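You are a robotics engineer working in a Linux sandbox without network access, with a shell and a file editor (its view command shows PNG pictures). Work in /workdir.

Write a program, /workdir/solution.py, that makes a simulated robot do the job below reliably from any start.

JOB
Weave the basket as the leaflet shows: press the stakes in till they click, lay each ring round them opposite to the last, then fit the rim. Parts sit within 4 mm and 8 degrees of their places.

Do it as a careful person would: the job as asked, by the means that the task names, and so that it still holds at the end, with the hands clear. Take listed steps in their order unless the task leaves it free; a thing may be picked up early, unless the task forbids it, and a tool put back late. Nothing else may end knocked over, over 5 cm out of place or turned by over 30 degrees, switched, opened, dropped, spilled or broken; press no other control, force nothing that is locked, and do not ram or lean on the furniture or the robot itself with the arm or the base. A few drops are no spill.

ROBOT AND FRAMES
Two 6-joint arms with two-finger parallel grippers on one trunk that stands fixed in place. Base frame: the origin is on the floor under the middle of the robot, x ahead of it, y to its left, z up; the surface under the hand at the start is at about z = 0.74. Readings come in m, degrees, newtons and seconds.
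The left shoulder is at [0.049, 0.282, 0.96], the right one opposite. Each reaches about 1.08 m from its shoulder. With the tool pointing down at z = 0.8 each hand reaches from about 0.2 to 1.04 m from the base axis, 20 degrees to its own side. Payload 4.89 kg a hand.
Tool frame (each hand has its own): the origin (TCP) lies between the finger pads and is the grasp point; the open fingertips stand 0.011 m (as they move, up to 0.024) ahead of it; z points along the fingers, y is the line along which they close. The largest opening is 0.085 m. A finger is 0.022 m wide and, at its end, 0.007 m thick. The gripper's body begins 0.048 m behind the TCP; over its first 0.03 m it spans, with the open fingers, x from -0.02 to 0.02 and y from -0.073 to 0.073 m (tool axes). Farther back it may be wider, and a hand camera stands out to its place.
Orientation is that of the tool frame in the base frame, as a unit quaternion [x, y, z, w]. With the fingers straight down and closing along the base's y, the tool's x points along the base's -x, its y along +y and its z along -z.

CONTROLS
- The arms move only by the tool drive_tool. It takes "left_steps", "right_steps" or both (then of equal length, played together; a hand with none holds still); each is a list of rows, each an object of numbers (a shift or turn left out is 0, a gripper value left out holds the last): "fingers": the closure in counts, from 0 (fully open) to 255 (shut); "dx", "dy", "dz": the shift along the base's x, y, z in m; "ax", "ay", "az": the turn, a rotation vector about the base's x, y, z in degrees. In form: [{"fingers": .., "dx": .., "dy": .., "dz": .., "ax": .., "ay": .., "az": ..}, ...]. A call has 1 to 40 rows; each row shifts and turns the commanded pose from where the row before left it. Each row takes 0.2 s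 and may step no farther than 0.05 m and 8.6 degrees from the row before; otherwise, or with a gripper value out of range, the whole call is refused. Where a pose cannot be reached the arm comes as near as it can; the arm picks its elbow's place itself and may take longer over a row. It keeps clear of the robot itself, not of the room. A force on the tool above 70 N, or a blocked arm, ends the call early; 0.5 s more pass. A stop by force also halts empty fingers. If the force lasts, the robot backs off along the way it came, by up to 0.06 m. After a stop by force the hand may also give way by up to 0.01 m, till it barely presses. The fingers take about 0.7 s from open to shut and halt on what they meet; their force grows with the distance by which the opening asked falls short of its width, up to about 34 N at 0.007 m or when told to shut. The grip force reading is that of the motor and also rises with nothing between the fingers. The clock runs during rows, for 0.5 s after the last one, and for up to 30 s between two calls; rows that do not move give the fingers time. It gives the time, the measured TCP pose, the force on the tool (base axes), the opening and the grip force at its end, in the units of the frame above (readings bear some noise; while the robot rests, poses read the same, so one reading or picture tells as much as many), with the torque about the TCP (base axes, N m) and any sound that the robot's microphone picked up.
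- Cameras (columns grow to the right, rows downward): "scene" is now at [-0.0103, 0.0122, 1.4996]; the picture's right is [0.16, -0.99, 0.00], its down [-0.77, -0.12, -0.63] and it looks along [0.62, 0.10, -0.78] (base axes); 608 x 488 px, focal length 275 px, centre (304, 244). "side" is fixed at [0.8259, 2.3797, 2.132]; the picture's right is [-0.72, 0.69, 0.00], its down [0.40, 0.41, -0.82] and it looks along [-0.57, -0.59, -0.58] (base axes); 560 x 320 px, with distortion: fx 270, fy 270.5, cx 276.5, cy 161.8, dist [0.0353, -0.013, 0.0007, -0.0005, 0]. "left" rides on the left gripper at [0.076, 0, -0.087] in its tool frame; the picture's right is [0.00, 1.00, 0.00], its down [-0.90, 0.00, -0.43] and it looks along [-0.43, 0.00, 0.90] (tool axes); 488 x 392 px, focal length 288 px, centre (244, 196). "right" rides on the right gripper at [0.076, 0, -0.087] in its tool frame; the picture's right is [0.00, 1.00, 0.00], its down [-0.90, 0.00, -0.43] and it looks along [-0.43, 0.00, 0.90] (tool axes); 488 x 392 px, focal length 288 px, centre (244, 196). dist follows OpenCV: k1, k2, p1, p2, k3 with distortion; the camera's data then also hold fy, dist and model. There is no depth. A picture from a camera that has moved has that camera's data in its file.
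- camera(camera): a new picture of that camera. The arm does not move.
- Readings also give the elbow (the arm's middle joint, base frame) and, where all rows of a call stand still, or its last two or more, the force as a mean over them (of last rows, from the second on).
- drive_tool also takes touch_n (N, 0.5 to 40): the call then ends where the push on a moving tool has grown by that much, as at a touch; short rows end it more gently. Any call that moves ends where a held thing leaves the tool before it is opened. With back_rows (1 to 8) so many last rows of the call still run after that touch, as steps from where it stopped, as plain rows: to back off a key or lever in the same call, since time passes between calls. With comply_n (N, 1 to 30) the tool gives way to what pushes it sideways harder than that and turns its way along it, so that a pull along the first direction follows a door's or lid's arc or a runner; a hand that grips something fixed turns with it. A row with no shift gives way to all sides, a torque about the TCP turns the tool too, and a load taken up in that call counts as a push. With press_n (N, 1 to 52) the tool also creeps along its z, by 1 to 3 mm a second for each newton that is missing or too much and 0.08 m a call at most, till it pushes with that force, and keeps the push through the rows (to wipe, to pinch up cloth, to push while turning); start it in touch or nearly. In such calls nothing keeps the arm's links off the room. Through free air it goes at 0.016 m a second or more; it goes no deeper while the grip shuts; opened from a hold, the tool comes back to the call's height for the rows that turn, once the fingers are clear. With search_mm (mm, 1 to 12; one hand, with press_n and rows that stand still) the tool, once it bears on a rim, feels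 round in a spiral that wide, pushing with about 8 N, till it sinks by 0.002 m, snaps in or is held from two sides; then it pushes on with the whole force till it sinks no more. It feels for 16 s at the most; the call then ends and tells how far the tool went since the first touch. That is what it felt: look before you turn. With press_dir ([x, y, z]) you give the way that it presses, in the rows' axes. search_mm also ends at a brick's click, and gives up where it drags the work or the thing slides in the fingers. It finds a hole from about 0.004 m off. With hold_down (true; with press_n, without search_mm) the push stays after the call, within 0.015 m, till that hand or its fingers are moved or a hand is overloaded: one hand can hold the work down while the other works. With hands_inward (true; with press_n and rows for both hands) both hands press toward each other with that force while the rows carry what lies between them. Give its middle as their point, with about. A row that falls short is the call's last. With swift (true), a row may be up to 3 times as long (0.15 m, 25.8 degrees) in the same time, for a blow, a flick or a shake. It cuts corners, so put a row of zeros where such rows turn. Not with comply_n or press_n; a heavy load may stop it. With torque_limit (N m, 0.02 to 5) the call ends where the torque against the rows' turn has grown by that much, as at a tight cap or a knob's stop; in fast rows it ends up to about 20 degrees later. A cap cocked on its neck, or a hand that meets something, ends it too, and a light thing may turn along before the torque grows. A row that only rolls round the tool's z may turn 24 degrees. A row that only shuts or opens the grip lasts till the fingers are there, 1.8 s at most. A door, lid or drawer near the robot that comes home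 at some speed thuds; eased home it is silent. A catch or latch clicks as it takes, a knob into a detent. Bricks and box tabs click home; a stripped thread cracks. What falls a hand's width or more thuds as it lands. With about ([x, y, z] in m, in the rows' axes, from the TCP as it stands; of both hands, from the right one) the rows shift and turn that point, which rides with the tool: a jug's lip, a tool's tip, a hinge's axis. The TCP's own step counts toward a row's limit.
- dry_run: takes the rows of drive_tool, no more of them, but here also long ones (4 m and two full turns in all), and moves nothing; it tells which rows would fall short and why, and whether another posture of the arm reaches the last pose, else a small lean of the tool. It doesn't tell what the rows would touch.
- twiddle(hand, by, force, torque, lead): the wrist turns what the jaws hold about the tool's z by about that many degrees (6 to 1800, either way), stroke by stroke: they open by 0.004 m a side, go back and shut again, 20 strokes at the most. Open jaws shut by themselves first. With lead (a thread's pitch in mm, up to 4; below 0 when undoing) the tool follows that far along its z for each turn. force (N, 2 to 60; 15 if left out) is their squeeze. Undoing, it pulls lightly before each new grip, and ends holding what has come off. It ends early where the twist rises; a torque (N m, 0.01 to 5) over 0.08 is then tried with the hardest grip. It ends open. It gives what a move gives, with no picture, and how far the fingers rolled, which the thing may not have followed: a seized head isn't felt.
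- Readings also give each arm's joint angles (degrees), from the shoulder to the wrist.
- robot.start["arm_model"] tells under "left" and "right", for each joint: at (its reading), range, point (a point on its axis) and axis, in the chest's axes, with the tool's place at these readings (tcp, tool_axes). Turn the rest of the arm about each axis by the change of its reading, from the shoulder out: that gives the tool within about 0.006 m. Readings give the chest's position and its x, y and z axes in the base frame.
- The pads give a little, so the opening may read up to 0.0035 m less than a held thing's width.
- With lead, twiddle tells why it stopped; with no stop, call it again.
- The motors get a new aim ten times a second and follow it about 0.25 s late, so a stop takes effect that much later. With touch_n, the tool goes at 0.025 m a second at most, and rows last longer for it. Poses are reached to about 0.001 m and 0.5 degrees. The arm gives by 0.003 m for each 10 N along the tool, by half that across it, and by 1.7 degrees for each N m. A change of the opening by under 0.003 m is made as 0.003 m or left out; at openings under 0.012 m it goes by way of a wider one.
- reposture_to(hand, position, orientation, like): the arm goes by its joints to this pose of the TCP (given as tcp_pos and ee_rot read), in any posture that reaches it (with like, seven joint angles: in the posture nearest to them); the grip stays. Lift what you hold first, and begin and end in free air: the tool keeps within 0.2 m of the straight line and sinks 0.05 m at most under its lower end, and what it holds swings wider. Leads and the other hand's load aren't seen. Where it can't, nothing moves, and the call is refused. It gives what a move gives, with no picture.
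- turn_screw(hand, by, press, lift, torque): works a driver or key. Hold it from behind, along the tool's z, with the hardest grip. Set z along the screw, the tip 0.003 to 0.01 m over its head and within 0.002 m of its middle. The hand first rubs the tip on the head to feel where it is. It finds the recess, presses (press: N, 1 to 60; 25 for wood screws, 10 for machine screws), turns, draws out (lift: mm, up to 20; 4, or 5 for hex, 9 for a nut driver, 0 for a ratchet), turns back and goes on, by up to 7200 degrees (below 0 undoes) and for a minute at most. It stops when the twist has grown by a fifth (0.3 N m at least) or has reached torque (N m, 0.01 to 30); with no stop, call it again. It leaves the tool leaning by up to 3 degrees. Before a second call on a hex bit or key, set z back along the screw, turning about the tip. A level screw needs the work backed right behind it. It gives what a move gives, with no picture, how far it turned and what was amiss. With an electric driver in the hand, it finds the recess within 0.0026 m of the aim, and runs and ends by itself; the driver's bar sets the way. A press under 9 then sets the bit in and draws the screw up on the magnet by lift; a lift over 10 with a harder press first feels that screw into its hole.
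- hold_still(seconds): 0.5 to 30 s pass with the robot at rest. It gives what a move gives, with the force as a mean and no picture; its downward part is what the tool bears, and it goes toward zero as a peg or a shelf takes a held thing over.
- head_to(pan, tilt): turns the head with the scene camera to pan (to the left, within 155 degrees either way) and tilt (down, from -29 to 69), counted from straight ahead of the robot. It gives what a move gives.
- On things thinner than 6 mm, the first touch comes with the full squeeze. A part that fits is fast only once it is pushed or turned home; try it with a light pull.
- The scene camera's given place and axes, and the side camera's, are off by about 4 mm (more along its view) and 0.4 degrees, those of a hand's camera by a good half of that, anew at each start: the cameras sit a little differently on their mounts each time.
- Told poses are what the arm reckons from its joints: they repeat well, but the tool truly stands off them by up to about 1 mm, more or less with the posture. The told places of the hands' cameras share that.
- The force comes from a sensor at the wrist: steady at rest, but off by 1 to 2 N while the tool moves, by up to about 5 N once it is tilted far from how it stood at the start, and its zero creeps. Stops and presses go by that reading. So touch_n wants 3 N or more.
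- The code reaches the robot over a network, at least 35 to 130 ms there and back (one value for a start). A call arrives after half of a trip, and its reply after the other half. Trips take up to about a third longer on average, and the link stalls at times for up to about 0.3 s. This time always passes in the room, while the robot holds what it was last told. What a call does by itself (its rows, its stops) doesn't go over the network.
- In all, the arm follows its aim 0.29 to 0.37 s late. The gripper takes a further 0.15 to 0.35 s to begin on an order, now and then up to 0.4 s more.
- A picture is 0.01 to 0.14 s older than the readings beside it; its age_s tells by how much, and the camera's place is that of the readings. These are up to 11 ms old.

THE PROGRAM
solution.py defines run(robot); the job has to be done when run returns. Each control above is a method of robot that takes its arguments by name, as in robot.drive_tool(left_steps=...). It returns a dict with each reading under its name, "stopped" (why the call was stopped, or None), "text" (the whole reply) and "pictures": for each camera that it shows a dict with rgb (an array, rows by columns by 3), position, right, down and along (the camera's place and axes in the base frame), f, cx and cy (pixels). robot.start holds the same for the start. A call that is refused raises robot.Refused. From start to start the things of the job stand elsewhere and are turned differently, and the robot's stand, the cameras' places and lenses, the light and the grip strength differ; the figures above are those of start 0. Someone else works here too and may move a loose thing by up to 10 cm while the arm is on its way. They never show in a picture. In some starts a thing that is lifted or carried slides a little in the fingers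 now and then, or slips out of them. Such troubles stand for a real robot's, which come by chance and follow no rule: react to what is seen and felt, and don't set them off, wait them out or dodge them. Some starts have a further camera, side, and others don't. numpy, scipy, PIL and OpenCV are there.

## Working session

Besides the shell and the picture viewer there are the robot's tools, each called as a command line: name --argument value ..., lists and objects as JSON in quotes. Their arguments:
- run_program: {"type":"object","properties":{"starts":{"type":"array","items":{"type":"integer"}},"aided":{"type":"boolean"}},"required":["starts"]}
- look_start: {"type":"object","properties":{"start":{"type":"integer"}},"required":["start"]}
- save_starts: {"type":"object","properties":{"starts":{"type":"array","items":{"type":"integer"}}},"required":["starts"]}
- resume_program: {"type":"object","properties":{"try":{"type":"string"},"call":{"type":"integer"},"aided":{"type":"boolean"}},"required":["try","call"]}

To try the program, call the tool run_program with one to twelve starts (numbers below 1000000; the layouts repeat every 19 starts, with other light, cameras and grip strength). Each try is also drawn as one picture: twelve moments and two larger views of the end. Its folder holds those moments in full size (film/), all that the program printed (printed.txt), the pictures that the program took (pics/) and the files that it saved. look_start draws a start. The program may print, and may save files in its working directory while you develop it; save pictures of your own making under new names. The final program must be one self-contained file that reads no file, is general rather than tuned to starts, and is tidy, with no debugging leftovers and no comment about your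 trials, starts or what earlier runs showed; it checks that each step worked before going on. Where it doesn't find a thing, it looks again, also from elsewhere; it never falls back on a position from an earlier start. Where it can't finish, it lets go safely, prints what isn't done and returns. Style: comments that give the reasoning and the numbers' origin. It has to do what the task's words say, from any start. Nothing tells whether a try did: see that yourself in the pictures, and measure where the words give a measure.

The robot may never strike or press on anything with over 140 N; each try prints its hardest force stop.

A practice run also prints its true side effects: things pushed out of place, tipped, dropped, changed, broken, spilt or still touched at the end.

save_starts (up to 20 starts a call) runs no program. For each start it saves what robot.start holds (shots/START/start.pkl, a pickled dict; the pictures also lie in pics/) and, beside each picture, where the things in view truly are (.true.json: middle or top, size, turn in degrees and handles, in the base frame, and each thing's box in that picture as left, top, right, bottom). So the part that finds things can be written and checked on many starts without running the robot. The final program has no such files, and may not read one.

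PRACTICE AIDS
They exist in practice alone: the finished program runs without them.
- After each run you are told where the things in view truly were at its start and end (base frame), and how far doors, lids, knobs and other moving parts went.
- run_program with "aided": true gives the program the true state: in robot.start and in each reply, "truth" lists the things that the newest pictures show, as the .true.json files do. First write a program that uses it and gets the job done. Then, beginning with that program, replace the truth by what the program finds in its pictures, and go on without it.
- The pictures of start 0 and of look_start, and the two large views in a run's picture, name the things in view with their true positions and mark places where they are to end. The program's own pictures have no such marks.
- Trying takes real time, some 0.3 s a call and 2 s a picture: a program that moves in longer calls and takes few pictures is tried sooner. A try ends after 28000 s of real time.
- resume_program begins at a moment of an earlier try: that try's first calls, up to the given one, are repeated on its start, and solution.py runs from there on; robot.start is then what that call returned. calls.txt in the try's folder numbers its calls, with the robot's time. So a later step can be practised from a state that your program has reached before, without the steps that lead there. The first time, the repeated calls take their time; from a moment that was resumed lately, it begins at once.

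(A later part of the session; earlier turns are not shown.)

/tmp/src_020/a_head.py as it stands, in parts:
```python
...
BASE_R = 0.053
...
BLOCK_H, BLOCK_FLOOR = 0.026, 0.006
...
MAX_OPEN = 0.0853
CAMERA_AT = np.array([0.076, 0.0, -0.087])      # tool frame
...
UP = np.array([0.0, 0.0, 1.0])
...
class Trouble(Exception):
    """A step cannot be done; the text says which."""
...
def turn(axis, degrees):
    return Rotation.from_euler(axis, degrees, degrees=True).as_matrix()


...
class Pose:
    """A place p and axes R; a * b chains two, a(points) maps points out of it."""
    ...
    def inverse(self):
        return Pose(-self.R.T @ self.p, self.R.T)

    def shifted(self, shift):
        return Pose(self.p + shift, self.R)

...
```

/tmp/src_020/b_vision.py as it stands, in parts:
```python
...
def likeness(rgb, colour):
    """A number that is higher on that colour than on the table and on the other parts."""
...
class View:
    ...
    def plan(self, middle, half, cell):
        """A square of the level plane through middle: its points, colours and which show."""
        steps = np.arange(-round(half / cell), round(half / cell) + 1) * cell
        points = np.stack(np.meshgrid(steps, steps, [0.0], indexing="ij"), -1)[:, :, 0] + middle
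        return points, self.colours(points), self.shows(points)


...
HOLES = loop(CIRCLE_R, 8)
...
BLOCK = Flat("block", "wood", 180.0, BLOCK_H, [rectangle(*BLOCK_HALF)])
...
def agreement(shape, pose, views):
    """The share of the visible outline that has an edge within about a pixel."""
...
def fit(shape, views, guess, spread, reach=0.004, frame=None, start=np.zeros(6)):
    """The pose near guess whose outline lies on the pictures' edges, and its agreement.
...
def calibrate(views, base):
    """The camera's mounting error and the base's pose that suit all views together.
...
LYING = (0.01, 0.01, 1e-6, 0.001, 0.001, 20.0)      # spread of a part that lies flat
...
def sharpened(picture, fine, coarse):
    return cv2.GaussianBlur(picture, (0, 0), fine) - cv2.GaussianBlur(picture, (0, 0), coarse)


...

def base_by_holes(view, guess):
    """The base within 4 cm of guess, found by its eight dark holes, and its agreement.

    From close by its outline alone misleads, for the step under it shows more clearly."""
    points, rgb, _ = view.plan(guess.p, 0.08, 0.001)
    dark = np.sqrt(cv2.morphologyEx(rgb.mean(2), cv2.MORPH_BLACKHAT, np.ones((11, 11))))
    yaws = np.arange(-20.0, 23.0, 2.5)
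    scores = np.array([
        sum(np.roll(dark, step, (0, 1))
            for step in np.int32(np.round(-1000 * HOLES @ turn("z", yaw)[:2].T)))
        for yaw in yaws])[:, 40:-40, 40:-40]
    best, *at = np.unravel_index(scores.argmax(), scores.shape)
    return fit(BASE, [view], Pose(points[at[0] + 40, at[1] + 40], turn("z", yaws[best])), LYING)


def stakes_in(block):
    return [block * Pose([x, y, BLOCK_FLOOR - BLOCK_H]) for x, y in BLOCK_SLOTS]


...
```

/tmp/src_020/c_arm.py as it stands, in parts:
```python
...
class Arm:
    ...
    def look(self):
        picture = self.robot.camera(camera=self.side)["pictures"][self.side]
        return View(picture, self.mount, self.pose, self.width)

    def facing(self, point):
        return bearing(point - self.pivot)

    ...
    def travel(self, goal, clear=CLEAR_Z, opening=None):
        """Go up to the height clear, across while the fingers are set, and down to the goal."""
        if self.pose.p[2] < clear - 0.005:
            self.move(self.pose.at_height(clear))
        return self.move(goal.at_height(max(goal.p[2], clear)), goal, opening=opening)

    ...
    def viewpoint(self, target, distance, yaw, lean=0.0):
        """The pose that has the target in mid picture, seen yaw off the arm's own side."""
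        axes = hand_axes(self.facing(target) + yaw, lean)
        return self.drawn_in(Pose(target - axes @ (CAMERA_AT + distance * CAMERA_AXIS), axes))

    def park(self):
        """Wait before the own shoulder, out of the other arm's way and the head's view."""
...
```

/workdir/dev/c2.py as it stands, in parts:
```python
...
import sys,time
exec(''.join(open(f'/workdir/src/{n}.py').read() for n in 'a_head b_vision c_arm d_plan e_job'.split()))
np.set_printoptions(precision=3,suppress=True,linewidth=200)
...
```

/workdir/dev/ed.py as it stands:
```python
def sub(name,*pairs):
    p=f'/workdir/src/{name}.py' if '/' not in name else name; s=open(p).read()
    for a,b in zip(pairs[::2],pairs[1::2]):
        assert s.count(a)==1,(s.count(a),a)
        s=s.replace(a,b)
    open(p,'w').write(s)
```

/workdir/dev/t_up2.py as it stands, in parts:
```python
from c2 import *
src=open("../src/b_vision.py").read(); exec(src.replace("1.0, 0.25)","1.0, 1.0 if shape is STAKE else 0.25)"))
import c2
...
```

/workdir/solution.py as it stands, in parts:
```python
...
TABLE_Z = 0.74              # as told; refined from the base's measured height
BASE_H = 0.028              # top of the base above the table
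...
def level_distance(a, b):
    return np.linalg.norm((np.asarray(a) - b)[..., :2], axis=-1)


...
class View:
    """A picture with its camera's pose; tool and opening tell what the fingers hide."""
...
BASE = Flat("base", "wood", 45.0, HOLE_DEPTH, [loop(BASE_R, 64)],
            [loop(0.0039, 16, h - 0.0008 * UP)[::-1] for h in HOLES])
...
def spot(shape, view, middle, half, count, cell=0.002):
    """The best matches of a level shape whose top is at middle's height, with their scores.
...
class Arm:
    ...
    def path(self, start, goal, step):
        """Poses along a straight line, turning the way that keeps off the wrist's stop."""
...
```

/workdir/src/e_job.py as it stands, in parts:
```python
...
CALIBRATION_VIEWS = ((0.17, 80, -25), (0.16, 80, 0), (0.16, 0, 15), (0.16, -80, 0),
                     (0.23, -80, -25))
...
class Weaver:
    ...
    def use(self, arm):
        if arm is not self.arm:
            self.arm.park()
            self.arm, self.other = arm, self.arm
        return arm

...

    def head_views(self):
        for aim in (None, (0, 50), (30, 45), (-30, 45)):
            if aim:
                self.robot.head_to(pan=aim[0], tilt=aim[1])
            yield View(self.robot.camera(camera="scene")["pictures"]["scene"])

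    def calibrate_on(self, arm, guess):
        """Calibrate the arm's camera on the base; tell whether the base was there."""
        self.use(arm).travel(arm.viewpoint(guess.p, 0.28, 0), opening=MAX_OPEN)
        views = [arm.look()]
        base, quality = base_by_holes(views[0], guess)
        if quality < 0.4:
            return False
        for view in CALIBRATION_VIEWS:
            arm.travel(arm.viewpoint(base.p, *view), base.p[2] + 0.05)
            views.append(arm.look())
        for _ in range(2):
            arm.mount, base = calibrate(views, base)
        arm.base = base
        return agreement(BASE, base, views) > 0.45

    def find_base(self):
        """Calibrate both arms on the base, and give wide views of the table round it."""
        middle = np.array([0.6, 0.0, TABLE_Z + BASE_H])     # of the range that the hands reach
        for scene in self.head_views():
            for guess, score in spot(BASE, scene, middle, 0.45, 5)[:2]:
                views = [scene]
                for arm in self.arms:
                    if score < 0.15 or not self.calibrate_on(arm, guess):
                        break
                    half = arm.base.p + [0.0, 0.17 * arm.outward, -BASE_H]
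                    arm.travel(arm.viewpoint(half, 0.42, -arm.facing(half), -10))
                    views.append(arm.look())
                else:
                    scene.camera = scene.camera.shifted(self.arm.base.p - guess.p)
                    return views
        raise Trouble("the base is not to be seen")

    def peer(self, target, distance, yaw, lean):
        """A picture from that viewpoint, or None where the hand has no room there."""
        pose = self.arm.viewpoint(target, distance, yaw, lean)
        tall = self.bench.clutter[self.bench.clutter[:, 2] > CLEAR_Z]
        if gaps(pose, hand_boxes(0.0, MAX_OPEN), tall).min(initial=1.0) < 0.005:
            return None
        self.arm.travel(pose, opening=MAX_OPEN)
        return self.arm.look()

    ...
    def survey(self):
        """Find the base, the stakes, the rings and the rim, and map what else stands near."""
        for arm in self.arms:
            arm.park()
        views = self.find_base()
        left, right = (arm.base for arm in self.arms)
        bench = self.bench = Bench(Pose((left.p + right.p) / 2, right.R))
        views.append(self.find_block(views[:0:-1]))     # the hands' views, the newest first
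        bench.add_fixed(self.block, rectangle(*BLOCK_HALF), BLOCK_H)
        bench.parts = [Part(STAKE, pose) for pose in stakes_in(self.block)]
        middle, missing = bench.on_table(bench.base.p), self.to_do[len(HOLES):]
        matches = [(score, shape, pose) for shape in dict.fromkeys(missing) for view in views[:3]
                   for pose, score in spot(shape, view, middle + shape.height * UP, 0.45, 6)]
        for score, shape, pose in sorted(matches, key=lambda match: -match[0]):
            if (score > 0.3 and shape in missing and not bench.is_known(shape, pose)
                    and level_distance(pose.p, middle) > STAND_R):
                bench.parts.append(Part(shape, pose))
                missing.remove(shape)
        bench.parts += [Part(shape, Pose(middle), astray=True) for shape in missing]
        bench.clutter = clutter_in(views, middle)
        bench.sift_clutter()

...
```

```bash
cd /workdir && cat > dev/t_base.py <<'E'
import glob, json, re, sys, os
exec(open('/workdir/solution.py').read().split('# ===== DEV')[0])
np.set_printoptions(precision=3, suppress=True, linewidth=200)
def load(p):
    d = json.load(open(p[:-4] + '.json')) if os.path.exists(p[:-4] + '.json') else None
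    if d is None: return None
    d['rgb'] = cv2.imread(p)[..., ::-1].copy(); return d
def true_base(start):
    for f in sorted(glob.glob(f'/workdir/shots/{start % 19}/pics/*.true.json')):
        T = json.load(open(f)); T = T['things'] if isinstance(T, dict) and 'things' in T else T
        S = np.array([t.get('middle', t.get('centre')) for t in T if 'stake' in t['name']])
        if len(S) >= 6: return np.array([S[:, 0].min() - .153, S[:, 1].max() + .1555, .768])
def scenes():
    for r in sorted(glob.glob('/workdir/runs/0*')):
        s = int(r.split('start')[1])
        P = sorted(glob.glob(r + '/pics/*_scene.png'))
        if len(P) > 1 and load(P[1]): yield os.path.basename(r), s, P[1]
if __name__ == '__main__':
    middle = np.array([0.6, 0.0, TABLE_Z + BASE_H])
    for name, s, p in scenes():
        v = View(load(p)); b = true_base(s)
        M = spot(BASE, v, middle, 0.45, 5)
        print(name, b[:2], ' '.join(f'{"*" if level_distance(q.p, b) < .03 else ""}{sc:.2f}' for q, sc in M))
E
python dev/t_base.py
```

```text
005_start1 [0.655 0.017] *0.39 0.19 0.14 0.02
005_start13 [0.655 0.068] *0.34 0.19 0.17 0.16 0.02
005_start14 [0.755 0.017] *0.47 0.20 0.18 0.11Traceback (most recent call last):
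  File "/workdir/dev/t_base.py", line 23, in <module>
    print(name, b[:2], ' '.join(f'{"*" if level_distance(q.p, b) < .03 else ""}{sc:.2f}' for q, sc in M))
                ~^^^^
TypeError: 'NoneType' object is not subscriptable
```

```bash
cd /workdir && ls shots/5/pics; for i in $(seq 0 18); do python - <<E
import json,glob,numpy as np
S=[]
for f in sorted(glob.glob('shots/$i/pics/*.true.json')):
    T=json.load(open(f)); T = T['things'] if isinstance(T, dict) and 'things' in T else T
    S+=[t.get('middle', t.get('centre')) for t in T if 'stake' in t['name']]
S=np.array(S)
print($i,len(S),(S[:,0].min(),S[:,0].max(),S[:,1].min(),S[:,1].max()) if len(S) else '')
E
done
```

```text
000_left.json
000_left.png
000_left.true.json
000_right.json
000_right.png
000_right.true.json
000_scene.json
000_scene.png
000_scene.true.json
000_side.json
000_side.png
000_side.true.json
0 28 (np.float64(0.758), np.float64(0.802), np.float64(-0.158), np.float64(-0.038))
1 28 (np.float64(0.808), np.float64(0.852), np.float64(-0.258), np.float64(-0.138))
2 28 (np.float64(0.758), np.float64(0.802), np.float64(-0.158), np.float64(-0.038))
3 28 (np.float64(0.858), np.float64(0.902), np.float64(-0.158), np.float64(-0.038))
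4 28 (np.float64(0.808), np.float64(0.852), np.float64(-0.158), np.float64(-0.038))
5 12 (np.float64(0.908), np.float64(0.952), np.float64(-0.177), np.float64(-0.137))
6 28 (np.float64(0.858), np.float64(0.902), np.float64(-0.257), np.float64(-0.137))
7 28 (np.float64(0.908), np.float64(0.952), np.float64(-0.258), np.float64(-0.138))
8 28 (np.float64(0.808), np.float64(0.852), np.float64(-0.108), np.float64(0.012))
9 28 (np.float64(0.758), np.float64(0.802), np.float64(-0.257), np.float64(-0.137))
10 21 (np.float64(0.758), np.float64(0.802), np.float64(-0.258), np.float64(-0.138))
11 28 (np.float64(0.758), np.float64(0.802), np.float64(-0.258), np.float64(-0.137))
12 28 (np.float64(0.808), np.float64(0.852), np.float64(-0.157), np.float64(-0.037))
13 28 (np.float64(0.808), np.float64(0.852), np.float64(-0.208), np.float64(-0.088))
14 28 (np.float64(0.908), np.float64(0.952), np.float64(-0.258), np.float64(-0.138))
15 21 (np.float64(0.758), np.float64(0.802), np.float64(-0.108), np.float64(0.012))
16 28 (np.float64(0.808), np.float64(0.852), np.float64(-0.158), np.float64(-0.038))
17 28 (np.float64(0.808), np.float64(0.852), np.float64(-0.257), np.float64(-0.137))
18 28 (np.float64(0.758), np.float64(0.802), np.float64(-0.158), np.float64(-0.038))
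```

```bash
cd /workdir && PYTHONPATH=dev python - <<'E'
from ed import *
sub('/workdir/dev/t_base.py', """    for f in sorted(glob.glob(f'/workdir/shots/{start % 19}/pics/*.true.json')):
""", """    S = []
    for f in sorted(glob.glob(f'/workdir/shots/{start % 19}/pics/*.true.json')):
""", """        S = np.array([t.get('middle', t.get('centre')) for t in T if 'stake' in t['name']])
        if len(S) >= 6: return np.array""", """        S += [t.get('middle', t.get('centre')) for t in T if 'stake' in t['name']]
    S = np.array(S); return np.array""")
E
python dev/t_base.py
```

```text
005_start1 [0.655 0.017] *0.39 0.19 0.14 0.02
005_start13 [0.655 0.068] *0.34 0.19 0.17 0.16 0.02
005_start14 [0.755 0.017] *0.47 0.20 0.18 0.11
005_start5 [0.755 0.018] *0.34 0.22 0.22 0.20 0.06
005_start7 [0.755 0.017] *0.39 0.23 0.21 0.03
005_start8 [0.655 0.168] *0.45 0.21 0.19 0.02
008_start0 [0.605 0.117] *0.44 0.20 0.15 0.09
008_start1 [0.655 0.017] *0.39 0.19 0.15 0.06
008_start5 [0.755 0.018] *0.35 0.21 0.21 0.20 0.13
009_start0 [0.605 0.117] *0.44 0.20 0.16 0.09
009_start1 [0.655 0.017] *0.39 0.19 0.15 0.06
009_start5 [0.755 0.018] *0.35 0.21 0.21 0.20 0.13
010_start1 [0.655 0.017] *0.39 0.19 0.15 0.06
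010_start5 [0.755 0.018] *0.35 0.22 0.21 0.20 0.12
011_start1 [0.655 0.017] *0.39 0.19 0.15 0.06
011_start5 [0.755 0.018] *0.35 0.22 0.21 0.20 0.12
012_start13 [0.655 0.068] *0.35 0.19 0.16 0.15 0.06
012_start14 [0.755 0.017] *0.47 0.20 0.17 0.05
012_start7 [0.755 0.017] *0.40 0.22 0.21 0.18
012_start8 [0.655 0.168] *0.42 0.20 0.19 0.07
014_start2 [0.605 0.117] 0.19 0.19 0.17 0.05
014_start3 [0.705 0.117] *0.41 0.24 0.22 0.07
014_start4 [0.655 0.117] 0.21 0.19 0.17 0.11 0.10
014_start6 [0.705 0.018] *0.48 0.22 0.17 0.14 0.10
015_start10 [0.605 0.017] *0.39 0.20 0.18 0.11
015_start11 [0.605 0.018] *0.39 0.20 0.07 0.07
015_start12 [0.655 0.118] *0.42 0.23 0.17 0.11
015_start15 [0.605 0.168] *0.36 0.24 0.23 0.20
015_start16 [0.655 0.117] *0.35 0.18 0.17 0.05
015_start9 [0.605 0.018] *0.41 0.21 0.21 0.21 0.09
016_start17 [0.655 0.018] *0.44 0.21 0.17 0.15 0.14
016_start18 [0.605 0.117] *0.35 0.21 0.20 0.18 0.10
016_start28 [0.605 0.018] *0.39 0.20 0.19 0.11 0.05
016_start29 [0.605 0.017] *0.44 0.20 0.13 0.06
016_start31 [0.655 0.118] 0.20 0.16 0.14 0.06
016_start35 [0.655 0.117] *0.37 0.18 0.16 0.05
017_start19 [0.605 0.117] *0.39 0.23 0.07 0.03
017_start21 [0.605 0.117] *0.40 0.22 0.19 0.12 0.06
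017_start24 [0.755 0.018] *0.45 0.22 0.20 0.20 0.15
017_start26 [0.755 0.017] *0.40 0.22 0.22 0.19
017_start30 [0.605 0.018] *0.34 0.21 0.14 0.10
017_start33 [0.755 0.017] *0.51 0.21 0.19 0.13
019_start20 [0.655 0.017] *0.38 0.17 0.16 0.11
019_start22 [0.705 0.117] *0.31 0.18 0.15 0.12
019_start23 [0.655 0.117] 0.22 0.18 0.10 0.06
019_start25 [0.705 0.018] *0.40 0.18 0.15 0.15
019_start27 [0.655 0.168] *0.41 0.21 0.21 0.05
019_start32 [0.655 0.068] *0.39 0.18 0.16 0.11
020_start38 [0.605 0.117] *0.32 0.22 0.20 0.05
020_start39 [0.655 0.017] *0.44 0.21 0.12 0.09
020_start40 [0.605 0.117] 0.18 0.15 0.09 0.02
020_start41 [0.705 0.117] *0.39 0.22 0.20 0.07
020_start42 [0.655 0.117] *0.45 0.21 0.18 0.17
020_start43 [0.755 0.018] *0.49 0.22 0.17 0.15 0.03
```

```bash
cd /workdir && cat > dev/t_base2.py <<'E'
from t_base import *
middle = np.array([0.6, 0.0, TABLE_Z + BASE_H]); ims=[]; seen=set()
for name, s, p in scenes():
    if s in seen: continue
    seen.add(s)
    view = View(load(p)); b = true_base(s); shape=BASE; cell=.002
    points, rgb, shown = view.plan(middle, .45, cell)
    like = sharpened(likeness(rgb, shape.colour), 0.7, 5.0) * shown
    like = np.float32(np.tanh(like / 30))
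    scores = np.full(like.shape, -1.0)
    for yaw in np.arange(0.0, shape.period, 7.5):
        template = np.tanh(sharpened(shape.template(yaw, cell), 1.0, 5.0) / 30)
        energy = cv2.boxFilter(like ** 2, -1, template.shape) + 0.01
        scores = np.maximum(scores, cv2.filter2D(like, -1, template) / np.sqrt(energy * template.size * (template ** 2).sum()))
    out=[]
    for k in range(12):
        at = np.unravel_index(scores.argmax(), scores.shape)
        d=level_distance(points[at], b)
        out.append(f'{scores[at]:.2f}'+(f'*{d*1000:.0f}' if d<.03 else ''))
        scores[level_distance(points, points[at]) < 0.03] = -1.0
    print(name, ' '.join(out))
    if s in (40,31,23,2,4,39):
        ims.append(cv2.resize(view.plan(b,.12,.001)[1][::-1,::-1,::-1].clip(0,255).astype(np.uint8),(400,400)))
cv2.imwrite('/workdir/v/b.png',np.vstack([np.hstack(ims[:3]),np.hstack(ims[3:])]))
E
cd dev && python t_base2.py
```

```text
005_start1 0.44*16 0.43 0.40 0.38 0.37 0.33 0.32 0.32 0.31 0.31 0.30 0.30*25
005_start13 0.37*9 0.37 0.37 0.37 0.36 0.34 0.34 0.33 0.33 0.32 0.32 0.31
005_start14 0.52*8 0.42 0.36 0.36 0.35 0.35 0.35 0.35 0.34 0.34 0.33 0.32
005_start5 0.42 0.40 0.40 0.39*9 0.37 0.37 0.35 0.35 0.34 0.33 0.32 0.32
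005_start7 0.47 0.46*9 0.42 0.41 0.40 0.38 0.37 0.37 0.36 0.36 0.35 0.35
005_start8 0.51*14 0.45 0.39 0.38 0.37 0.35 0.35 0.34 0.33 0.32 0.30 0.30
008_start0 0.49*3 0.39 0.38 0.34 0.34 0.34 0.33 0.31 0.31 0.30 0.30 0.29
014_start2 0.43 0.41 0.40 0.40 0.38 0.37 0.34 0.33 0.33 0.33*12 0.33 0.33
014_start3 0.47 0.46*18 0.46 0.40 0.40 0.39 0.34 0.34 0.33 0.32 0.31 0.31
014_start4 0.38 0.38 0.35 0.33 0.32 0.30 0.30 0.30 0.29 0.29 0.28 0.28
014_start6 0.53*3 0.37 0.37 0.37 0.35 0.34 0.33 0.33 0.32 0.32 0.31 0.31
015_start10 0.43*3 0.37 0.36 0.36 0.35 0.34 0.33 0.31 0.31 0.30 0.30 0.29
015_start11 0.46 0.44*13 0.41 0.38 0.38 0.37 0.35 0.35 0.33 0.32 0.32 0.32
015_start12 0.46*9 0.43 0.34 0.33 0.33 0.33 0.31 0.31 0.30 0.29 0.29 0.29
015_start15 0.41 0.40*9 0.38 0.37 0.36 0.35 0.34 0.34 0.34 0.33 0.32 0.32
015_start16 0.48 0.41 0.40 0.40*15 0.36 0.36 0.34 0.33 0.30 0.29 0.29 0.29
015_start9 0.45*13 0.39 0.37 0.36 0.35 0.33 0.32 0.30 0.30 0.30 0.30 0.29
016_start17 0.49*3 0.39 0.38 0.34 0.33 0.32 0.31 0.31 0.31 0.31 0.31 0.31
016_start18 0.40 0.40*7 0.38 0.38 0.33 0.33 0.32 0.32 0.31 0.30 0.30 0.29
016_start28 0.44*10 0.41 0.38 0.37 0.37 0.35 0.35 0.32 0.32 0.32 0.31 0.31
016_start29 0.48*3 0.38 0.37 0.36 0.36 0.35 0.35 0.34 0.34 0.33 0.33 0.33
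016_start31 0.47 0.40 0.39 0.35 0.34 0.33 0.33*10 0.33 0.30 0.29 0.29*29 0.29
016_start35 0.43 0.41 0.41*9 0.39 0.35 0.35 0.33 0.32 0.31 0.30 0.30 0.29
017_start19 0.46 0.43*13 0.43 0.41 0.35 0.34 0.33 0.32 0.31 0.30 0.30 0.30
017_start21 0.45*2 0.42 0.41 0.40 0.38 0.34 0.33 0.31 0.30 0.30 0.30 0.30
017_start24 0.51*4 0.40 0.39 0.37 0.36 0.35 0.34 0.33 0.32 0.32 0.32 0.30
017_start26 0.50 0.45*9 0.42 0.40 0.38 0.37 0.36 0.33 0.33 0.33 0.32 0.32
017_start30 0.43 0.40 0.39*9 0.36 0.34 0.33 0.32 0.32 0.32 0.32 0.31 0.31
017_start33 0.56*7 0.37 0.37 0.36 0.36 0.34 0.34 0.34 0.34 0.34 0.33 0.33
019_start20 0.43 0.42*2 0.39 0.38 0.36 0.36 0.36 0.36 0.34 0.33 0.32 0.32
019_start22 0.42 0.39 0.36*10 0.34 0.33 0.32 0.32 0.32 0.31 0.30 0.30 0.28
019_start23 0.48 0.48 0.43 0.39 0.39 0.37 0.37*21 0.36 0.34 0.34 0.33 0.33
019_start25 0.45*15 0.42 0.36 0.36 0.36 0.36 0.35 0.33 0.31 0.31 0.31 0.30
019_start27 0.45*15 0.45 0.39 0.38 0.37 0.36 0.35 0.32 0.31 0.30 0.29 0.29
019_start32 0.43*7 0.38 0.37 0.36 0.36 0.35 0.35 0.33 0.33 0.32 0.31 0.30
020_start38 0.48 0.42 0.40 0.37 0.37*20 0.37 0.36 0.34 0.33 0.33 0.33 0.32
020_start39 0.49*6 0.40 0.38 0.37 0.33 0.33 0.32 0.32 0.31 0.31 0.31 0.31
020_start40 0.42 0.40 0.39 0.39 0.35 0.33 0.32 0.31*8 0.30 0.30 0.29 0.28
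020_start41 0.49 0.44*9 0.43 0.40 0.39 0.37 0.35 0.34 0.34 0.33 0.32 0.32
020_start42 0.51*6 0.41 0.39 0.36 0.33 0.33 0.32 0.32 0.31 0.30 0.30 0.29
020_start43 0.55*8 0.41 0.38 0.37 0.35 0.34 0.33 0.33 0.32 0.32 0.31 0.31
```

View /workdir/v/b.png

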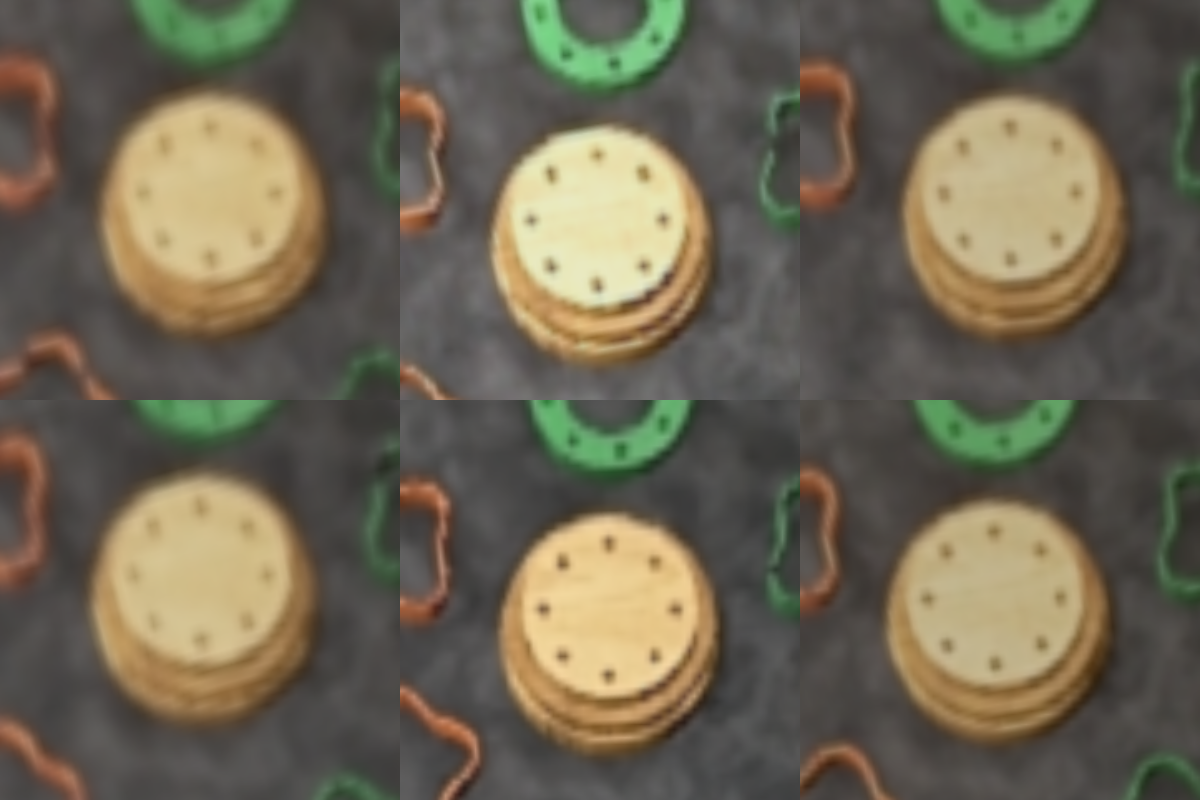

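```bash
cd /workdir && cat > dev/t_base3.py <<'E'
from t_base import *
import time
def hole_scores(view, middle, half, cell=0.002):
    points, rgb, shown = view.plan(middle, half, cell)
    dark = cv2.morphologyEx(np.log(rgb.mean(2) + 20), cv2.MORPH_BLACKHAT, np.ones((9, 9))) * shown
    plan = np.mgrid[-24:25, -24:25, :1][..., 0].transpose(1, 2, 0) * cell
    disc = np.float32(np.linalg.norm(plan, axis=2) < 0.048)
    yaws = np.arange(-20.0, 23.0, 2.5); S=[]
    for yaw in yaws:
        off = cKDTree(HOLES @ turn('z', yaw).T).query(plan)[0]
        t = np.exp(-0.5*(off/0.003)**2); t = (t - t[disc>0].mean())*disc
        S.append(cv2.filter2D(dark, -1, t/np.linalg.norm(t)))
    spread = cv2.filter2D(dark**2, -1, disc) - cv2.filter2D(dark, -1, disc)**2/disc.sum()
    return points, np.array(S)/np.sqrt(spread + disc.sum()*0.005**2)
middle = np.array([0.6, 0.0, TABLE_Z + BASE_H]); seen=set(); R={'scene':[], 'hand':[]}
for name, s, p in scenes():
    if s in seen: continue
    seen.add(s); b=true_base(s); out=[]
    d=os.path.dirname(p)
    for q in [p]+sorted(glob.glob(d+'/*_left.png'))[1:2]+sorted(glob.glob(d+'/*_right.png'))[1:2]:
        v=View(load(q)); t=time.process_time(); P,S=hole_scores(v,middle,.45); S=S.max(0); near=level_distance(P,b)<.04
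        out.append(f'{S[near].max():.2f}/{S[~near].max():.2f}')
    print(name,*out, f'{time.process_time()-t:.1f}')
E
cd dev && python t_base3.py
```

```text
005_start1 0.96/0.53 0.81/0.39 0.87/0.43 0.4
005_start13 0.92/0.46 0.89/0.41 0.85/0.45 0.3
005_start14 0.93/0.44 0.91/0.46 0.90/0.42 0.3
005_start5 0.88/0.44 0.88/0.42 0.90/0.42 0.3
005_start7 0.86/0.54 0.88/0.45 0.90/0.45 0.3
005_start8 0.91/0.46 0.88/0.48 0.91/0.44 0.3
008_start0 0.94/0.47 0.91/0.45 0.89/0.44 0.3
014_start2 0.89/0.45 0.00/0.40 0.85/0.46 0.3
014_start3 0.88/0.47 0.91/0.47 0.88/0.41 0.3
014_start4 0.91/0.51 0.00/0.40 0.87/0.42 0.4
014_start6 0.93/0.51 0.92/0.42 0.89/0.42 0.3
015_start10 0.95/0.53 0.90/0.38 0.91/0.47 0.3
015_start11 0.94/0.46 0.88/0.41 0.85/0.41 0.3
015_start12 0.91/0.48 0.90/0.49 0.86/0.45 0.4
015_start15 0.95/0.47 0.88/0.44 0.90/0.45 0.3
015_start16 0.94/0.46 0.88/0.46 0.87/0.41 0.4
015_start9 0.95/0.53 0.86/0.40 0.88/0.45 0.3
016_start17 0.91/0.45 0.92/0.41 0.87/0.41 0.3
016_start18 0.93/0.46 0.89/0.45 0.91/0.47 0.3
016_start28 0.93/0.52 0.89/0.40 0.88/0.47 0.3
016_start29 0.90/0.47 0.87/0.37 0.88/0.47 0.3
016_start31 0.93/0.43 0.00/0.41 0.90/0.45 0.4
016_start35 0.93/0.47 0.88/0.48 0.89/0.41 0.3
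017_start19 0.94/0.57 0.89/0.42 0.88/0.42 0.3
017_start21 0.95/0.47 0.88/0.43 0.89/0.41 0.3
017_start24 0.89/0.44 0.87/0.41 0.86/0.42 0.4
017_start26 0.91/0.45 0.88/0.49 0.90/0.45 0.3
017_start30 0.95/0.51 0.86/0.39 0.87/0.43 0.3
017_start33 0.93/0.53 0.88/0.51 0.88/0.41 0.4
019_start20 0.90/0.42 0.89/0.39 0.89/0.46 0.3
019_start22 0.91/0.43 0.90/0.49 0.90/0.41 0.3
019_start23 0.88/0.46 0.87/0.40 0.89/0.44 0.3
019_start25 0.94/0.46 0.88/0.38 0.84/0.39 0.4
019_start27 0.94/0.45 0.88/0.46 0.90/0.45 0.3
019_start32 0.91/0.49 0.88/0.40 0.91/0.46 0.4
020_start38 0.92/0.46 0.87/0.45 0.90/0.46 0.4
020_start39 0.94/0.51 0.86/0.38 0.90/0.45 0.3
020_start40 0.94/0.47 0.00/0.43 0.88/0.44 0.3
020_start41 0.89/0.48 0.88/0.48 0.90/0.46 0.4
020_start42 0.95/0.47 0.89/0.42 0.86/0.46 0.3
020_start43 0.93/0.48 0.90/0.38 0.88/0.42 0.4
```

```bash
cd /workdir && PYTHONPATH=dev python - <<'E'
from ed import *
s=open('src/b_vision.py').read()
old=s[s.index('def base_by_holes'):s.index('def stakes_in')]
sub('b_vision', old, '''def base_by_holes(view, middle, half, cell=0.002):
    """The base within half of middle, found as eight dark spots on an even disc; or None.

    Its outline alone misleads, for the wider step under it shows more clearly."""
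    points, rgb, shown = view.plan(middle, half + BASE_R, cell)
    dark = cv2.morphologyEx(np.log(rgb.mean(2) + 20), cv2.MORPH_BLACKHAT, np.ones((9, 9))) * shown
    plan = np.mgrid[-24:25, -24:25, :1][..., 0].transpose(1, 2, 0) * cell
    disc = np.float32(np.linalg.norm(plan, axis=2) < BASE_R - 0.005)    # clear of its blurred edge
    yaws, scores = np.arange(-20.0, 23.0, 2.5), []
    for yaw in yaws:
        spots = np.exp(-0.5 * (cKDTree(HOLES @ turn("z", yaw).T).query(plan)[0] / 0.003) ** 2)
        spots = (spots - np.average(spots, weights=disc)) * disc
        scores.append(cv2.filter2D(dark, -1, spots / np.linalg.norm(spots)))
    scatter = cv2.filter2D(dark ** 2, -1, disc) - cv2.filter2D(dark, -1, disc) ** 2 / disc.sum()
    scores = np.array(scores) / np.sqrt(scatter + disc.sum() * 0.005 ** 2)
    best, *at = np.unravel_index(scores.argmax(), scores.shape)
    if scores.max() < 0.7:      # the holes must explain half of all that varies on the disc
        return None
    return Pose(points[tuple(at)], turn("z", yaws[best]))


''')
s=open('src/e_job.py').read()
old=s[s.index('    def head_views'):s.index('    def peer')]
sub('e_job', old, '''    def calibrate_on(self, arm, guess):
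        """Calibrate the arm's camera on the base; tell whether the base was there."""
        # The hand stays above everything until its own camera has made sure of the base.
        self.use(arm).travel(arm.viewpoint(guess.p, 0.28, 0), opening=MAX_OPEN)
        views = [arm.look()]
        base = base_by_holes(views[0], guess.p, 0.1)
        if base is None:
            return False
        base, _ = fit(BASE, views, base, LYING)
        for view in CALIBRATION_VIEWS:
            arm.travel(arm.viewpoint(base.p, *view), base.p[2] + 0.05)
            views.append(arm.look())
        for _ in range(2):
            arm.mount, base = calibrate(views, base)
        arm.base = base
        return agreement(BASE, base, views) > 0.45

    def find_base(self):
        """Calibrate both arms on the base, and give wide views of the table round it."""
        middle = np.array([0.6, 0.0, TABLE_Z + BASE_H])     # of the range that the hands reach
        for aim in (None, (0, 50), (30, 45), (-30, 45)):
            for arm in (self.arm, self.other):
                arm.park()
            if aim:
                self.robot.head_to(pan=aim[0], tilt=aim[1])
            views = [View(self.robot.camera(camera="scene")["pictures"]["scene"])]
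            guess = base_by_holes(views[0], middle, 0.45)
            for arm in self.arms:
                if guess is None or not self.calibrate_on(arm, guess):
                    break
                half = arm.base.p + [0.0, 0.17 * arm.outward, -BASE_H]
                arm.travel(arm.viewpoint(half, 0.42, -arm.facing(half), -10))
                views.append(arm.look())
            else:
                views[0].camera = views[0].camera.shifted(self.arm.base.p - guess.p)
                return views
        raise Trouble("the base is not to be seen")

''', '''        for arm in self.arms:
            arm.park()
        views = self.find_base()
''', '''        views = self.find_base()
''')
E
dev/build.sh; grep -n "calibrate_on" runs/019_start20/log.txt runs/019_start23/log.txt runs/014_start4/log.txt | cut -c1-150
cat > dev/t_survey.py <<'E'
# margins of calibration / block / ring detection on saved pictures
from t_base import *
seen=set(); middle = np.array([0.6, 0.0, TABLE_Z + BASE_H])
CAM=Pose(CAMERA_AT, Rotation.from_matrix(np.column_stack([[0,1,0],[-.903,0,-.43],[-.43,0,.903]])).as_matrix())
def hand(p, mount=np.zeros(6), opening=MAX_OPEN):
    v=View(load(p), mount); v.tool=v.told*CAM.inverse(); v.opening=opening; v.path=p; return v
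def survey(d):
    sc=sorted(glob.glob(d+'/*_scene.png'))[-1]; out={'scene':View(load(sc))}
    g=base_by_holes(out['scene'],middle,.45)
    for side in ('left','right'):
        P=[p for p in sorted(glob.glob(d+f'/*_{side}.png')) if p>sc]
        V=[hand(p) for p in P[:6]]; base=base_by_holes(V[0], g.p, .1); base,q0=fit(BASE,V[:1],base,LYING)
        for _ in range(2): m,base=calibrate(V,base)
        out[side]=dict(mount=m,base=base,q0=q0,q=agreement(BASE,base,V),V=V,wide=hand(P[6],m),rest=P[7:])
    out['scene'].camera=out['scene'].camera.shifted(base.p-g.p)
    return out
if __name__=='__main__':
  for name, s, p in list(scenes())[::-1]:
    if s in seen or name<'010': continue
    seen.add(s); b=true_base(s)
    try: o=survey(os.path.dirname(p))
    except Exception as e: print(name,repr(e)); continue
    L,R=o['left'],o['right']; top=R['base'].p+(BLOCK_H-BASE_H)*UP; blk=b+[.175,-.2155,0]
    B=['/'.join(f'{"*" if level_distance(q.p, blk) < .02 else ""}{sc:.2f}' for q,sc in spot(BLOCK,v,top,.45,8,.004)[:2]) for v in (R['wide'],L['wide'])]
    print(name[:3],s, f"q {L['q']:.2f} {R['q']:.2f}", np.round(1000*(L['base'].p-b),1), np.round(1000*(R['base'].p-b),1), f"{L['base'].yaw:.1f} {R['base'].yaw:.1f}", *B)
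E
cd dev; python t_survey.py
```

```text
ok 753 1.2
runs/019_start20/log.txt:1:>calibrate_on left P[0.6521 0.0165 0.768 ] y0 t0
runs/019_start20/log.txt:8:<calibrate_on = True
runs/019_start20/log.txt:10:>calibrate_on right P[0.6521 0.0165 0.768 ] y0 t0
runs/019_start20/log.txt:17:<calibrate_on = False
runs/019_start20/log.txt:18:>calibrate_on left P[ 0.6869 -0.2443  0.768 ] y-4 t0
runs/019_start20/log.txt:20:<calibrate_on = False
runs/019_start20/log.txt:21:>calibrate_on left P[ 0.5741 -0.2339  0.768 ] y2 t0
runs/019_start20/log.txt:23:<calibrate_on = False
runs/019_start20/log.txt:24:>calibrate_on left P[ 0.5394 -0.4537  0.768 ] y-17 t0
runs/019_start20/log.txt:26:<calibrate_on = False
runs/019_start20/log.txt:27:>calibrate_on left P[0.6174 0.0244 0.768 ] y-23 t0
runs/019_start20/log.txt:34:<calibrate_on = True
runs/019_start20/log.txt:36:>calibrate_on right P[0.6174 0.0244 0.768 ] y-23 t0
runs/019_start20/log.txt:43:<calibrate_on = True
runs/019_start23/log.txt:1:>calibrate_on left P[0.71   0.2531 0.768 ] y-6 t0
runs/019_start23/log.txt:3:<calibrate_on = False
runs/019_start23/log.txt:4:>calibrate_on left P[ 0.8362 -0.1284  0.768 ] y-3 t0
runs/019_start23/log.txt:6:<calibrate_on = False
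runs/019_start23/log.txt:7:>calibrate_on left P[ 0.6995 -0.1454  0.768 ] y9 t0
runs/019_start23/log.txt:9:<calibrate_on = False
runs/019_start23/log.txt:10:>calibrate_on left P[ 0.5879 -0.148   0.768 ] y0 t0
runs/019_start23/log.txt:12:<calibrate_on = False
runs/019_start23/log.txt:13:>calibrate_on left P[ 0.7059 -0.1533  0.768 ] y8 t0
runs/019_start23/log.txt:15:<calibrate_on = False
runs/019_start23/log.txt:16:>calibrate_on left P[ 0.8334 -0.071   0.768 ] y-10 t0
runs/019_start23/log.txt:18:<calibrate_on = False
runs/019_start23/log.txt:19:>calibrate_on left P[0.6703 0.1131 0.768 ] y0 t0
runs/019_start23/log.txt:26:<calibrate_on = True
runs/019_start23/log.txt:28:>calibrate_on right P[0.6703 0.1131 0.768 ] y0 t0
runs/019_start23/log.txt:35:<calibrate_on = True
runs/014_start4/log.txt:1:>calibrate_on left P[ 0.77   -0.2561  0.768 ] y0 t0
runs/014_start4/log.txt:3:<calibrate_on = False
runs/014_start4/log.txt:4:>calibrate_on left P[ 0.8015 -0.1183  0.768 ] y3 t0
runs/014_start4/log.txt:6:<calibrate_on = False
runs/014_start4/log.txt:7:>calibrate_on left P[ 0.7708 -0.2569  0.768 ] y-5 t0
runs/014_start4/log.txt:9:<calibrate_on = False
runs/014_start4/log.txt:10:>calibrate_on left P[ 0.8097 -0.0693  0.768 ] y2 t0
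runs/014_start4/log.txt:12:<calibrate_on = False
runs/014_start4/log.txt:13:>calibrate_on left P[ 0.7989 -0.114   0.768 ] y0 t0
runs/014_start4/log.txt:15:<calibrate_on = False
runs/014_start4/log.txt:16:>calibrate_on left P[0.6468 0.1204 0.768 ] y-0 t0
runs/014_start4/log.txt:23:<calibrate_on = True
runs/014_start4/log.txt:25:>calibrate_on right P[0.6468 0.1204 0.768 ] y-0 t0
runs/014_start4/log.txt:32:<calibrate_on = True
020 43 q 0.87 0.77 [-0.3 -0.9 -1. ] [-0.5 -1.  -0.2] 0.1 0.2 *0.54/0.19 0.20/0.15
020 42 q 0.85 0.80 [-0.6 -0.5 -0.5] [-0.3 -0.9 -1.5] -0.0 0.2 *0.56/0.16 0.16/0.14
020 41 q 0.82 0.77 [-0.5 -0.2 -0.6] [ 0.6  0.2 -0.5] 0.4 0.1 *0.56/0.16 0.15/0.14
020_start40 AttributeError("'NoneType' object has no attribute 'inverse'")
020 39 q 0.82 0.81 [-0.6  0.4  0.3] [-0.2 -1.  -0.2] 0.1 -0.1 *0.50/0.12 0.30/0.15
020 38 q 0.87 0.81 [-0.3  0.1 -0.3] [-0.7  0.7 -0.8] 0.3 0.4 *0.54/0.11 0.18/0.15
019 32 q 0.78 0.80 [-0.5  1.1 -1.1] [-1.   0.8 -0.5] 0.1 0.3 *0.55/0.13 0.21/0.16
019 27 q 0.87 0.80 [-0.7 -0.1 -0.2] [-0.3 -0.7 -1.1] -0.2 -0.1 *0.52/0.14 0.17/0.16
019 25 q 0.75 0.73 [ 0.4 -1.1  0.5] [ 0.1 -0.4 -0. ] 0.3 0.2 *0.54/0.21 0.14/0.13
019 23 q 0.77 0.69 [ 0.3 -0.2 -0.6] [ 0.5 -0.1 -0.9] -0.0 0.0 *0.52/0.12 0.14/0.12
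019 22 q 0.84 0.76 [ 0.1  0.  -0.2] [-0.6  0.2 -0.7] -0.0 0.1 *0.53/0.16 0.20/0.17
019 20 q 0.82 0.76 [-0.4  0.1 -0.7] [ 0.1 -0.8 -0.2] 0.2 0.3 *0.47/0.13 0.21/0.14
017 33 q 0.86 0.66 [ 0.6 -0.1 -0.2] [0.5 0.4 0.1] -0.1 -0.0 *0.51/0.18 0.20/0.16
017 30 q 0.77 0.83 [ 0.3 -1.2  0.8] [ 0.2 -1.1 -0.3] -0.1 -0.1 *0.55/0.17 0.30/0.18
017 26 q 0.87 0.78 [0.3 0.  0. ] [-0.3  0.2 -0.3] 0.2 0.1 *0.55/0.17 0.24/0.16
017 24 q 0.87 0.79 [ 0.5 -0.6 -0.2] [ 1.  -2.1 -0.1] -0.0 -0.0 *0.53/0.16 0.22/0.15
017 21 q 0.84 0.74 [-0.8  0.1 -0.5] [-0.8 -0.3 -0.4] -0.0 -0.1 *0.52/0.21 0.25/0.12
017 19 q 0.87 0.76 [ 0.1  0.1 -0.4] [ 0.1 -0.3 -0.5] 0.1 0.2 *0.53/0.16 0.17/0.15
016 35 q 0.87 0.77 [ 0.2 -0.1  0.3] [-0.4 -0.5 -0.2] 0.2 -0.0 *0.54/0.14 0.14/0.10
016 31 q 0.85 0.77 [-0.  -1.4 -0.5] [ 0.5 -0.8 -0.2] 0.2 0.1 *0.51/0.17 0.18/0.14
016 29 q 0.86 0.82 [-0.  -0.3 -0. ] [ 0.5 -1.2 -0.4] -0.0 -0.2 *0.51/0.15 0.18/0.13
016 28 q 0.85 0.77 [-0.1 -0.6 -0.1] [-1.2 -0.6 -0.1] 0.2 0.2 *0.57/0.13 0.16/0.13
016 18 q 0.89 0.79 [-0.2 -0.  -0.6] [ 0.1 -1.1 -0.8] 0.1 0.2 *0.53/0.12 0.18/0.18
016 17 q 0.81 0.68 [-0.4 -0.8 -0.1] [-0.5 -1.1  0.3] 0.8 0.4 *0.54/0.23 0.17/0.13
015 9 q 0.83 0.79 [-0.1 -0.6 -0.3] [-0.9 -0.3 -1.3] 0.1 -0.1 *0.57/0.14 0.17/0.11
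015 16 q 0.84 0.71 [0.3 0.4 0.2] [ 0.2  0.7 -0.1] 0.0 -0.2 *0.52/0.13 0.21/0.16
015 15 q 0.79 0.80 [-0.2 -0.1 -0.5] [-0.7  0.3 -0.6] 0.3 0.1 *0.52/0.16 0.29/0.19
015 12 q 0.83 0.77 [-0.4 -0.7 -0.7] [-0.4 -0.9 -0.1] -0.3 -0.0 *0.55/0.14 0.17/0.12
015 11 q 0.78 0.78 [-0.  -0.9  0.3] [-0.1 -1.3  0.1] -0.1 -0.3 *0.54/0.19 0.22/0.15
015 10 q 0.77 0.69 [ 0.3  0.1 -0.3] [-0.9 -0.2  0.2] -0.0 0.2 *0.25/0.14 0.18/0.15
014 6 q 0.83 0.79 [ 0.3 -0.5 -0.1] [ 0.3 -0.6 -0.1] 0.2 0.1 *0.56/0.19 0.17/0.16
014 4 q 0.82 0.73 [-0.3  0.5  0.1] [-0.6  0.4  0.3] -0.1 -0.0 *0.55/0.21 0.22/0.15
014 3 q 0.84 0.76 [ 0.6 -0.8 -0.8] [0.3 0.2 0.1] 0.0 0.1 *0.51/0.16 0.18/0.14
014 2 q 0.77 0.77 [-0.1 -0.2  0. ] [ 0.1 -0.5 -0.6] 0.3 0.0 *0.53/0.18 0.21/0.12
012 8 q 0.90 0.74 [ 0.9 -0.2  0.4] [-0.   0.5  0.2] 0.0 0.2 *0.52/0.16 0.21/0.19
012 7 q 0.82 0.78 [ 0.1  0.  -0.8] [-0.2  0.3  0.5] 0.0 -0.2 *0.53/0.12 0.22/0.15
012 14 q 0.90 0.78 [ 0.1 -0.8  0.7] [-0.6  0.1 -0.6] -0.0 0.1 *0.55/0.15 0.21/0.16
012 13 q 0.73 0.67 [ 0.1 -0.5 -0.4] [0.1 0.2 0.5] 0.2 -0.1 *0.51/0.22 0.20/0.13
011 5 q 0.82 0.68 [ 0.8 -1.1  0.2] [-0.   0.   0.1] 0.1 0.1 *0.53/0.15 0.20/0.14
011 1 q 0.79 0.74 [-0.1 -0.6 -0.2] [ 0.5 -0.3 -0.4] 0.0 -0.1 *0.47/0.11 0.33/0.22
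```

```bash
cd /workdir/dev && python - <<'E'
from t_survey import *
for d,side,sl,s in (('019_start20','right',slice(1,7),20),('020_start40','right',slice(1,7),40),('020_start40','left',slice(8,14),40)):
    P=sorted(glob.glob(f'/workdir/runs/{d}/pics/*_{side}.png'))[sl]; b=true_base(s)
    V=[hand(p) for p in P]; base=base_by_holes(V[0], b, .1); base,q0=fit(BASE,V[:1],base,LYING)
    print(d,side,q0,(base.p-b)*1000, [ (lambda x: None if x is None else np.round((x.p-b)[:2]*1000))(base_by_holes(v,b,.1)) for v in V])
    for _ in range(2): m,base=calibrate(V,base)
    print('  ',m*[1000,1000,1000,1,1,1],(base.p-b)*1000,base.yaw,[round(agreement(BASE,base,[v]),2) for v in V])
d='/workdir/runs/020_start40/pics/'
n=['078','097','139','159','189','208','226','259']
im=[cv2.resize(cv2.imread(d+x+'_right.png')[90:250,164:324],(400,400),interpolation=cv2.INTER_CUBIC) for x in n]
for i,x in zip(im,n): cv2.putText(i,x,(5,20),0,0.6,(0,0,255),2)
cv2.imwrite('/workdir/v/s40.png',np.vstack([np.hstack(im[i:i+4]) for i in (0,4)]))
E
```

```text
019_start20 right 0.7431551266415033 [-5.128 -2.796  0.   ] [array([-6., -2.]), array([ 0., -4.]), array([ 2., -6.]), array([-6., -2.]), array([-2.,  4.]), array([-2.,  4.])]
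   [ 1.39   7.66   0.239  0.535 -0.041  0.058] [-3.32  -0.31   5.661] -0.1092116827829841 [np.float64(0.75), np.float64(0.79), np.float64(0.21), np.float64(0.59), np.float64(0.11), np.float64(0.13)]
020_start40 right 0.629568229717863 [ 1.864 -1.941 -0.   ] [array([ 2., -2.]), array([2., 0.]), array([2., 0.]), array([ 2., -2.]), array([-2., -2.]), array([ 0., -2.])]
   [ 2.213  0.326  1.313  0.022 -0.06  -0.027] [ 0.717 -0.449  0.447] 0.16086099887934324 [np.float64(0.62), np.float64(0.72), np.float64(0.64), np.float64(0.68), np.float64(0.58), np.float64(0.64)]
020_start40 left 0.9058409312132645 [ 2.182  0.562 -0.   ] [array([2., 0.]), array([0., 2.]), array([0., 2.]), array([2., 2.]), array([ 2., -2.]), array([ 0., -2.])]
   [-1.852 -1.284 -0.338  0.117  0.012 -0.059] [-0.309 -0.035 -0.41 ] -0.05370509750389374 [np.float64(0.91), np.float64(0.85), np.float64(0.89), np.float64(0.88), np.float64(0.96), np.float64(0.64)]
```

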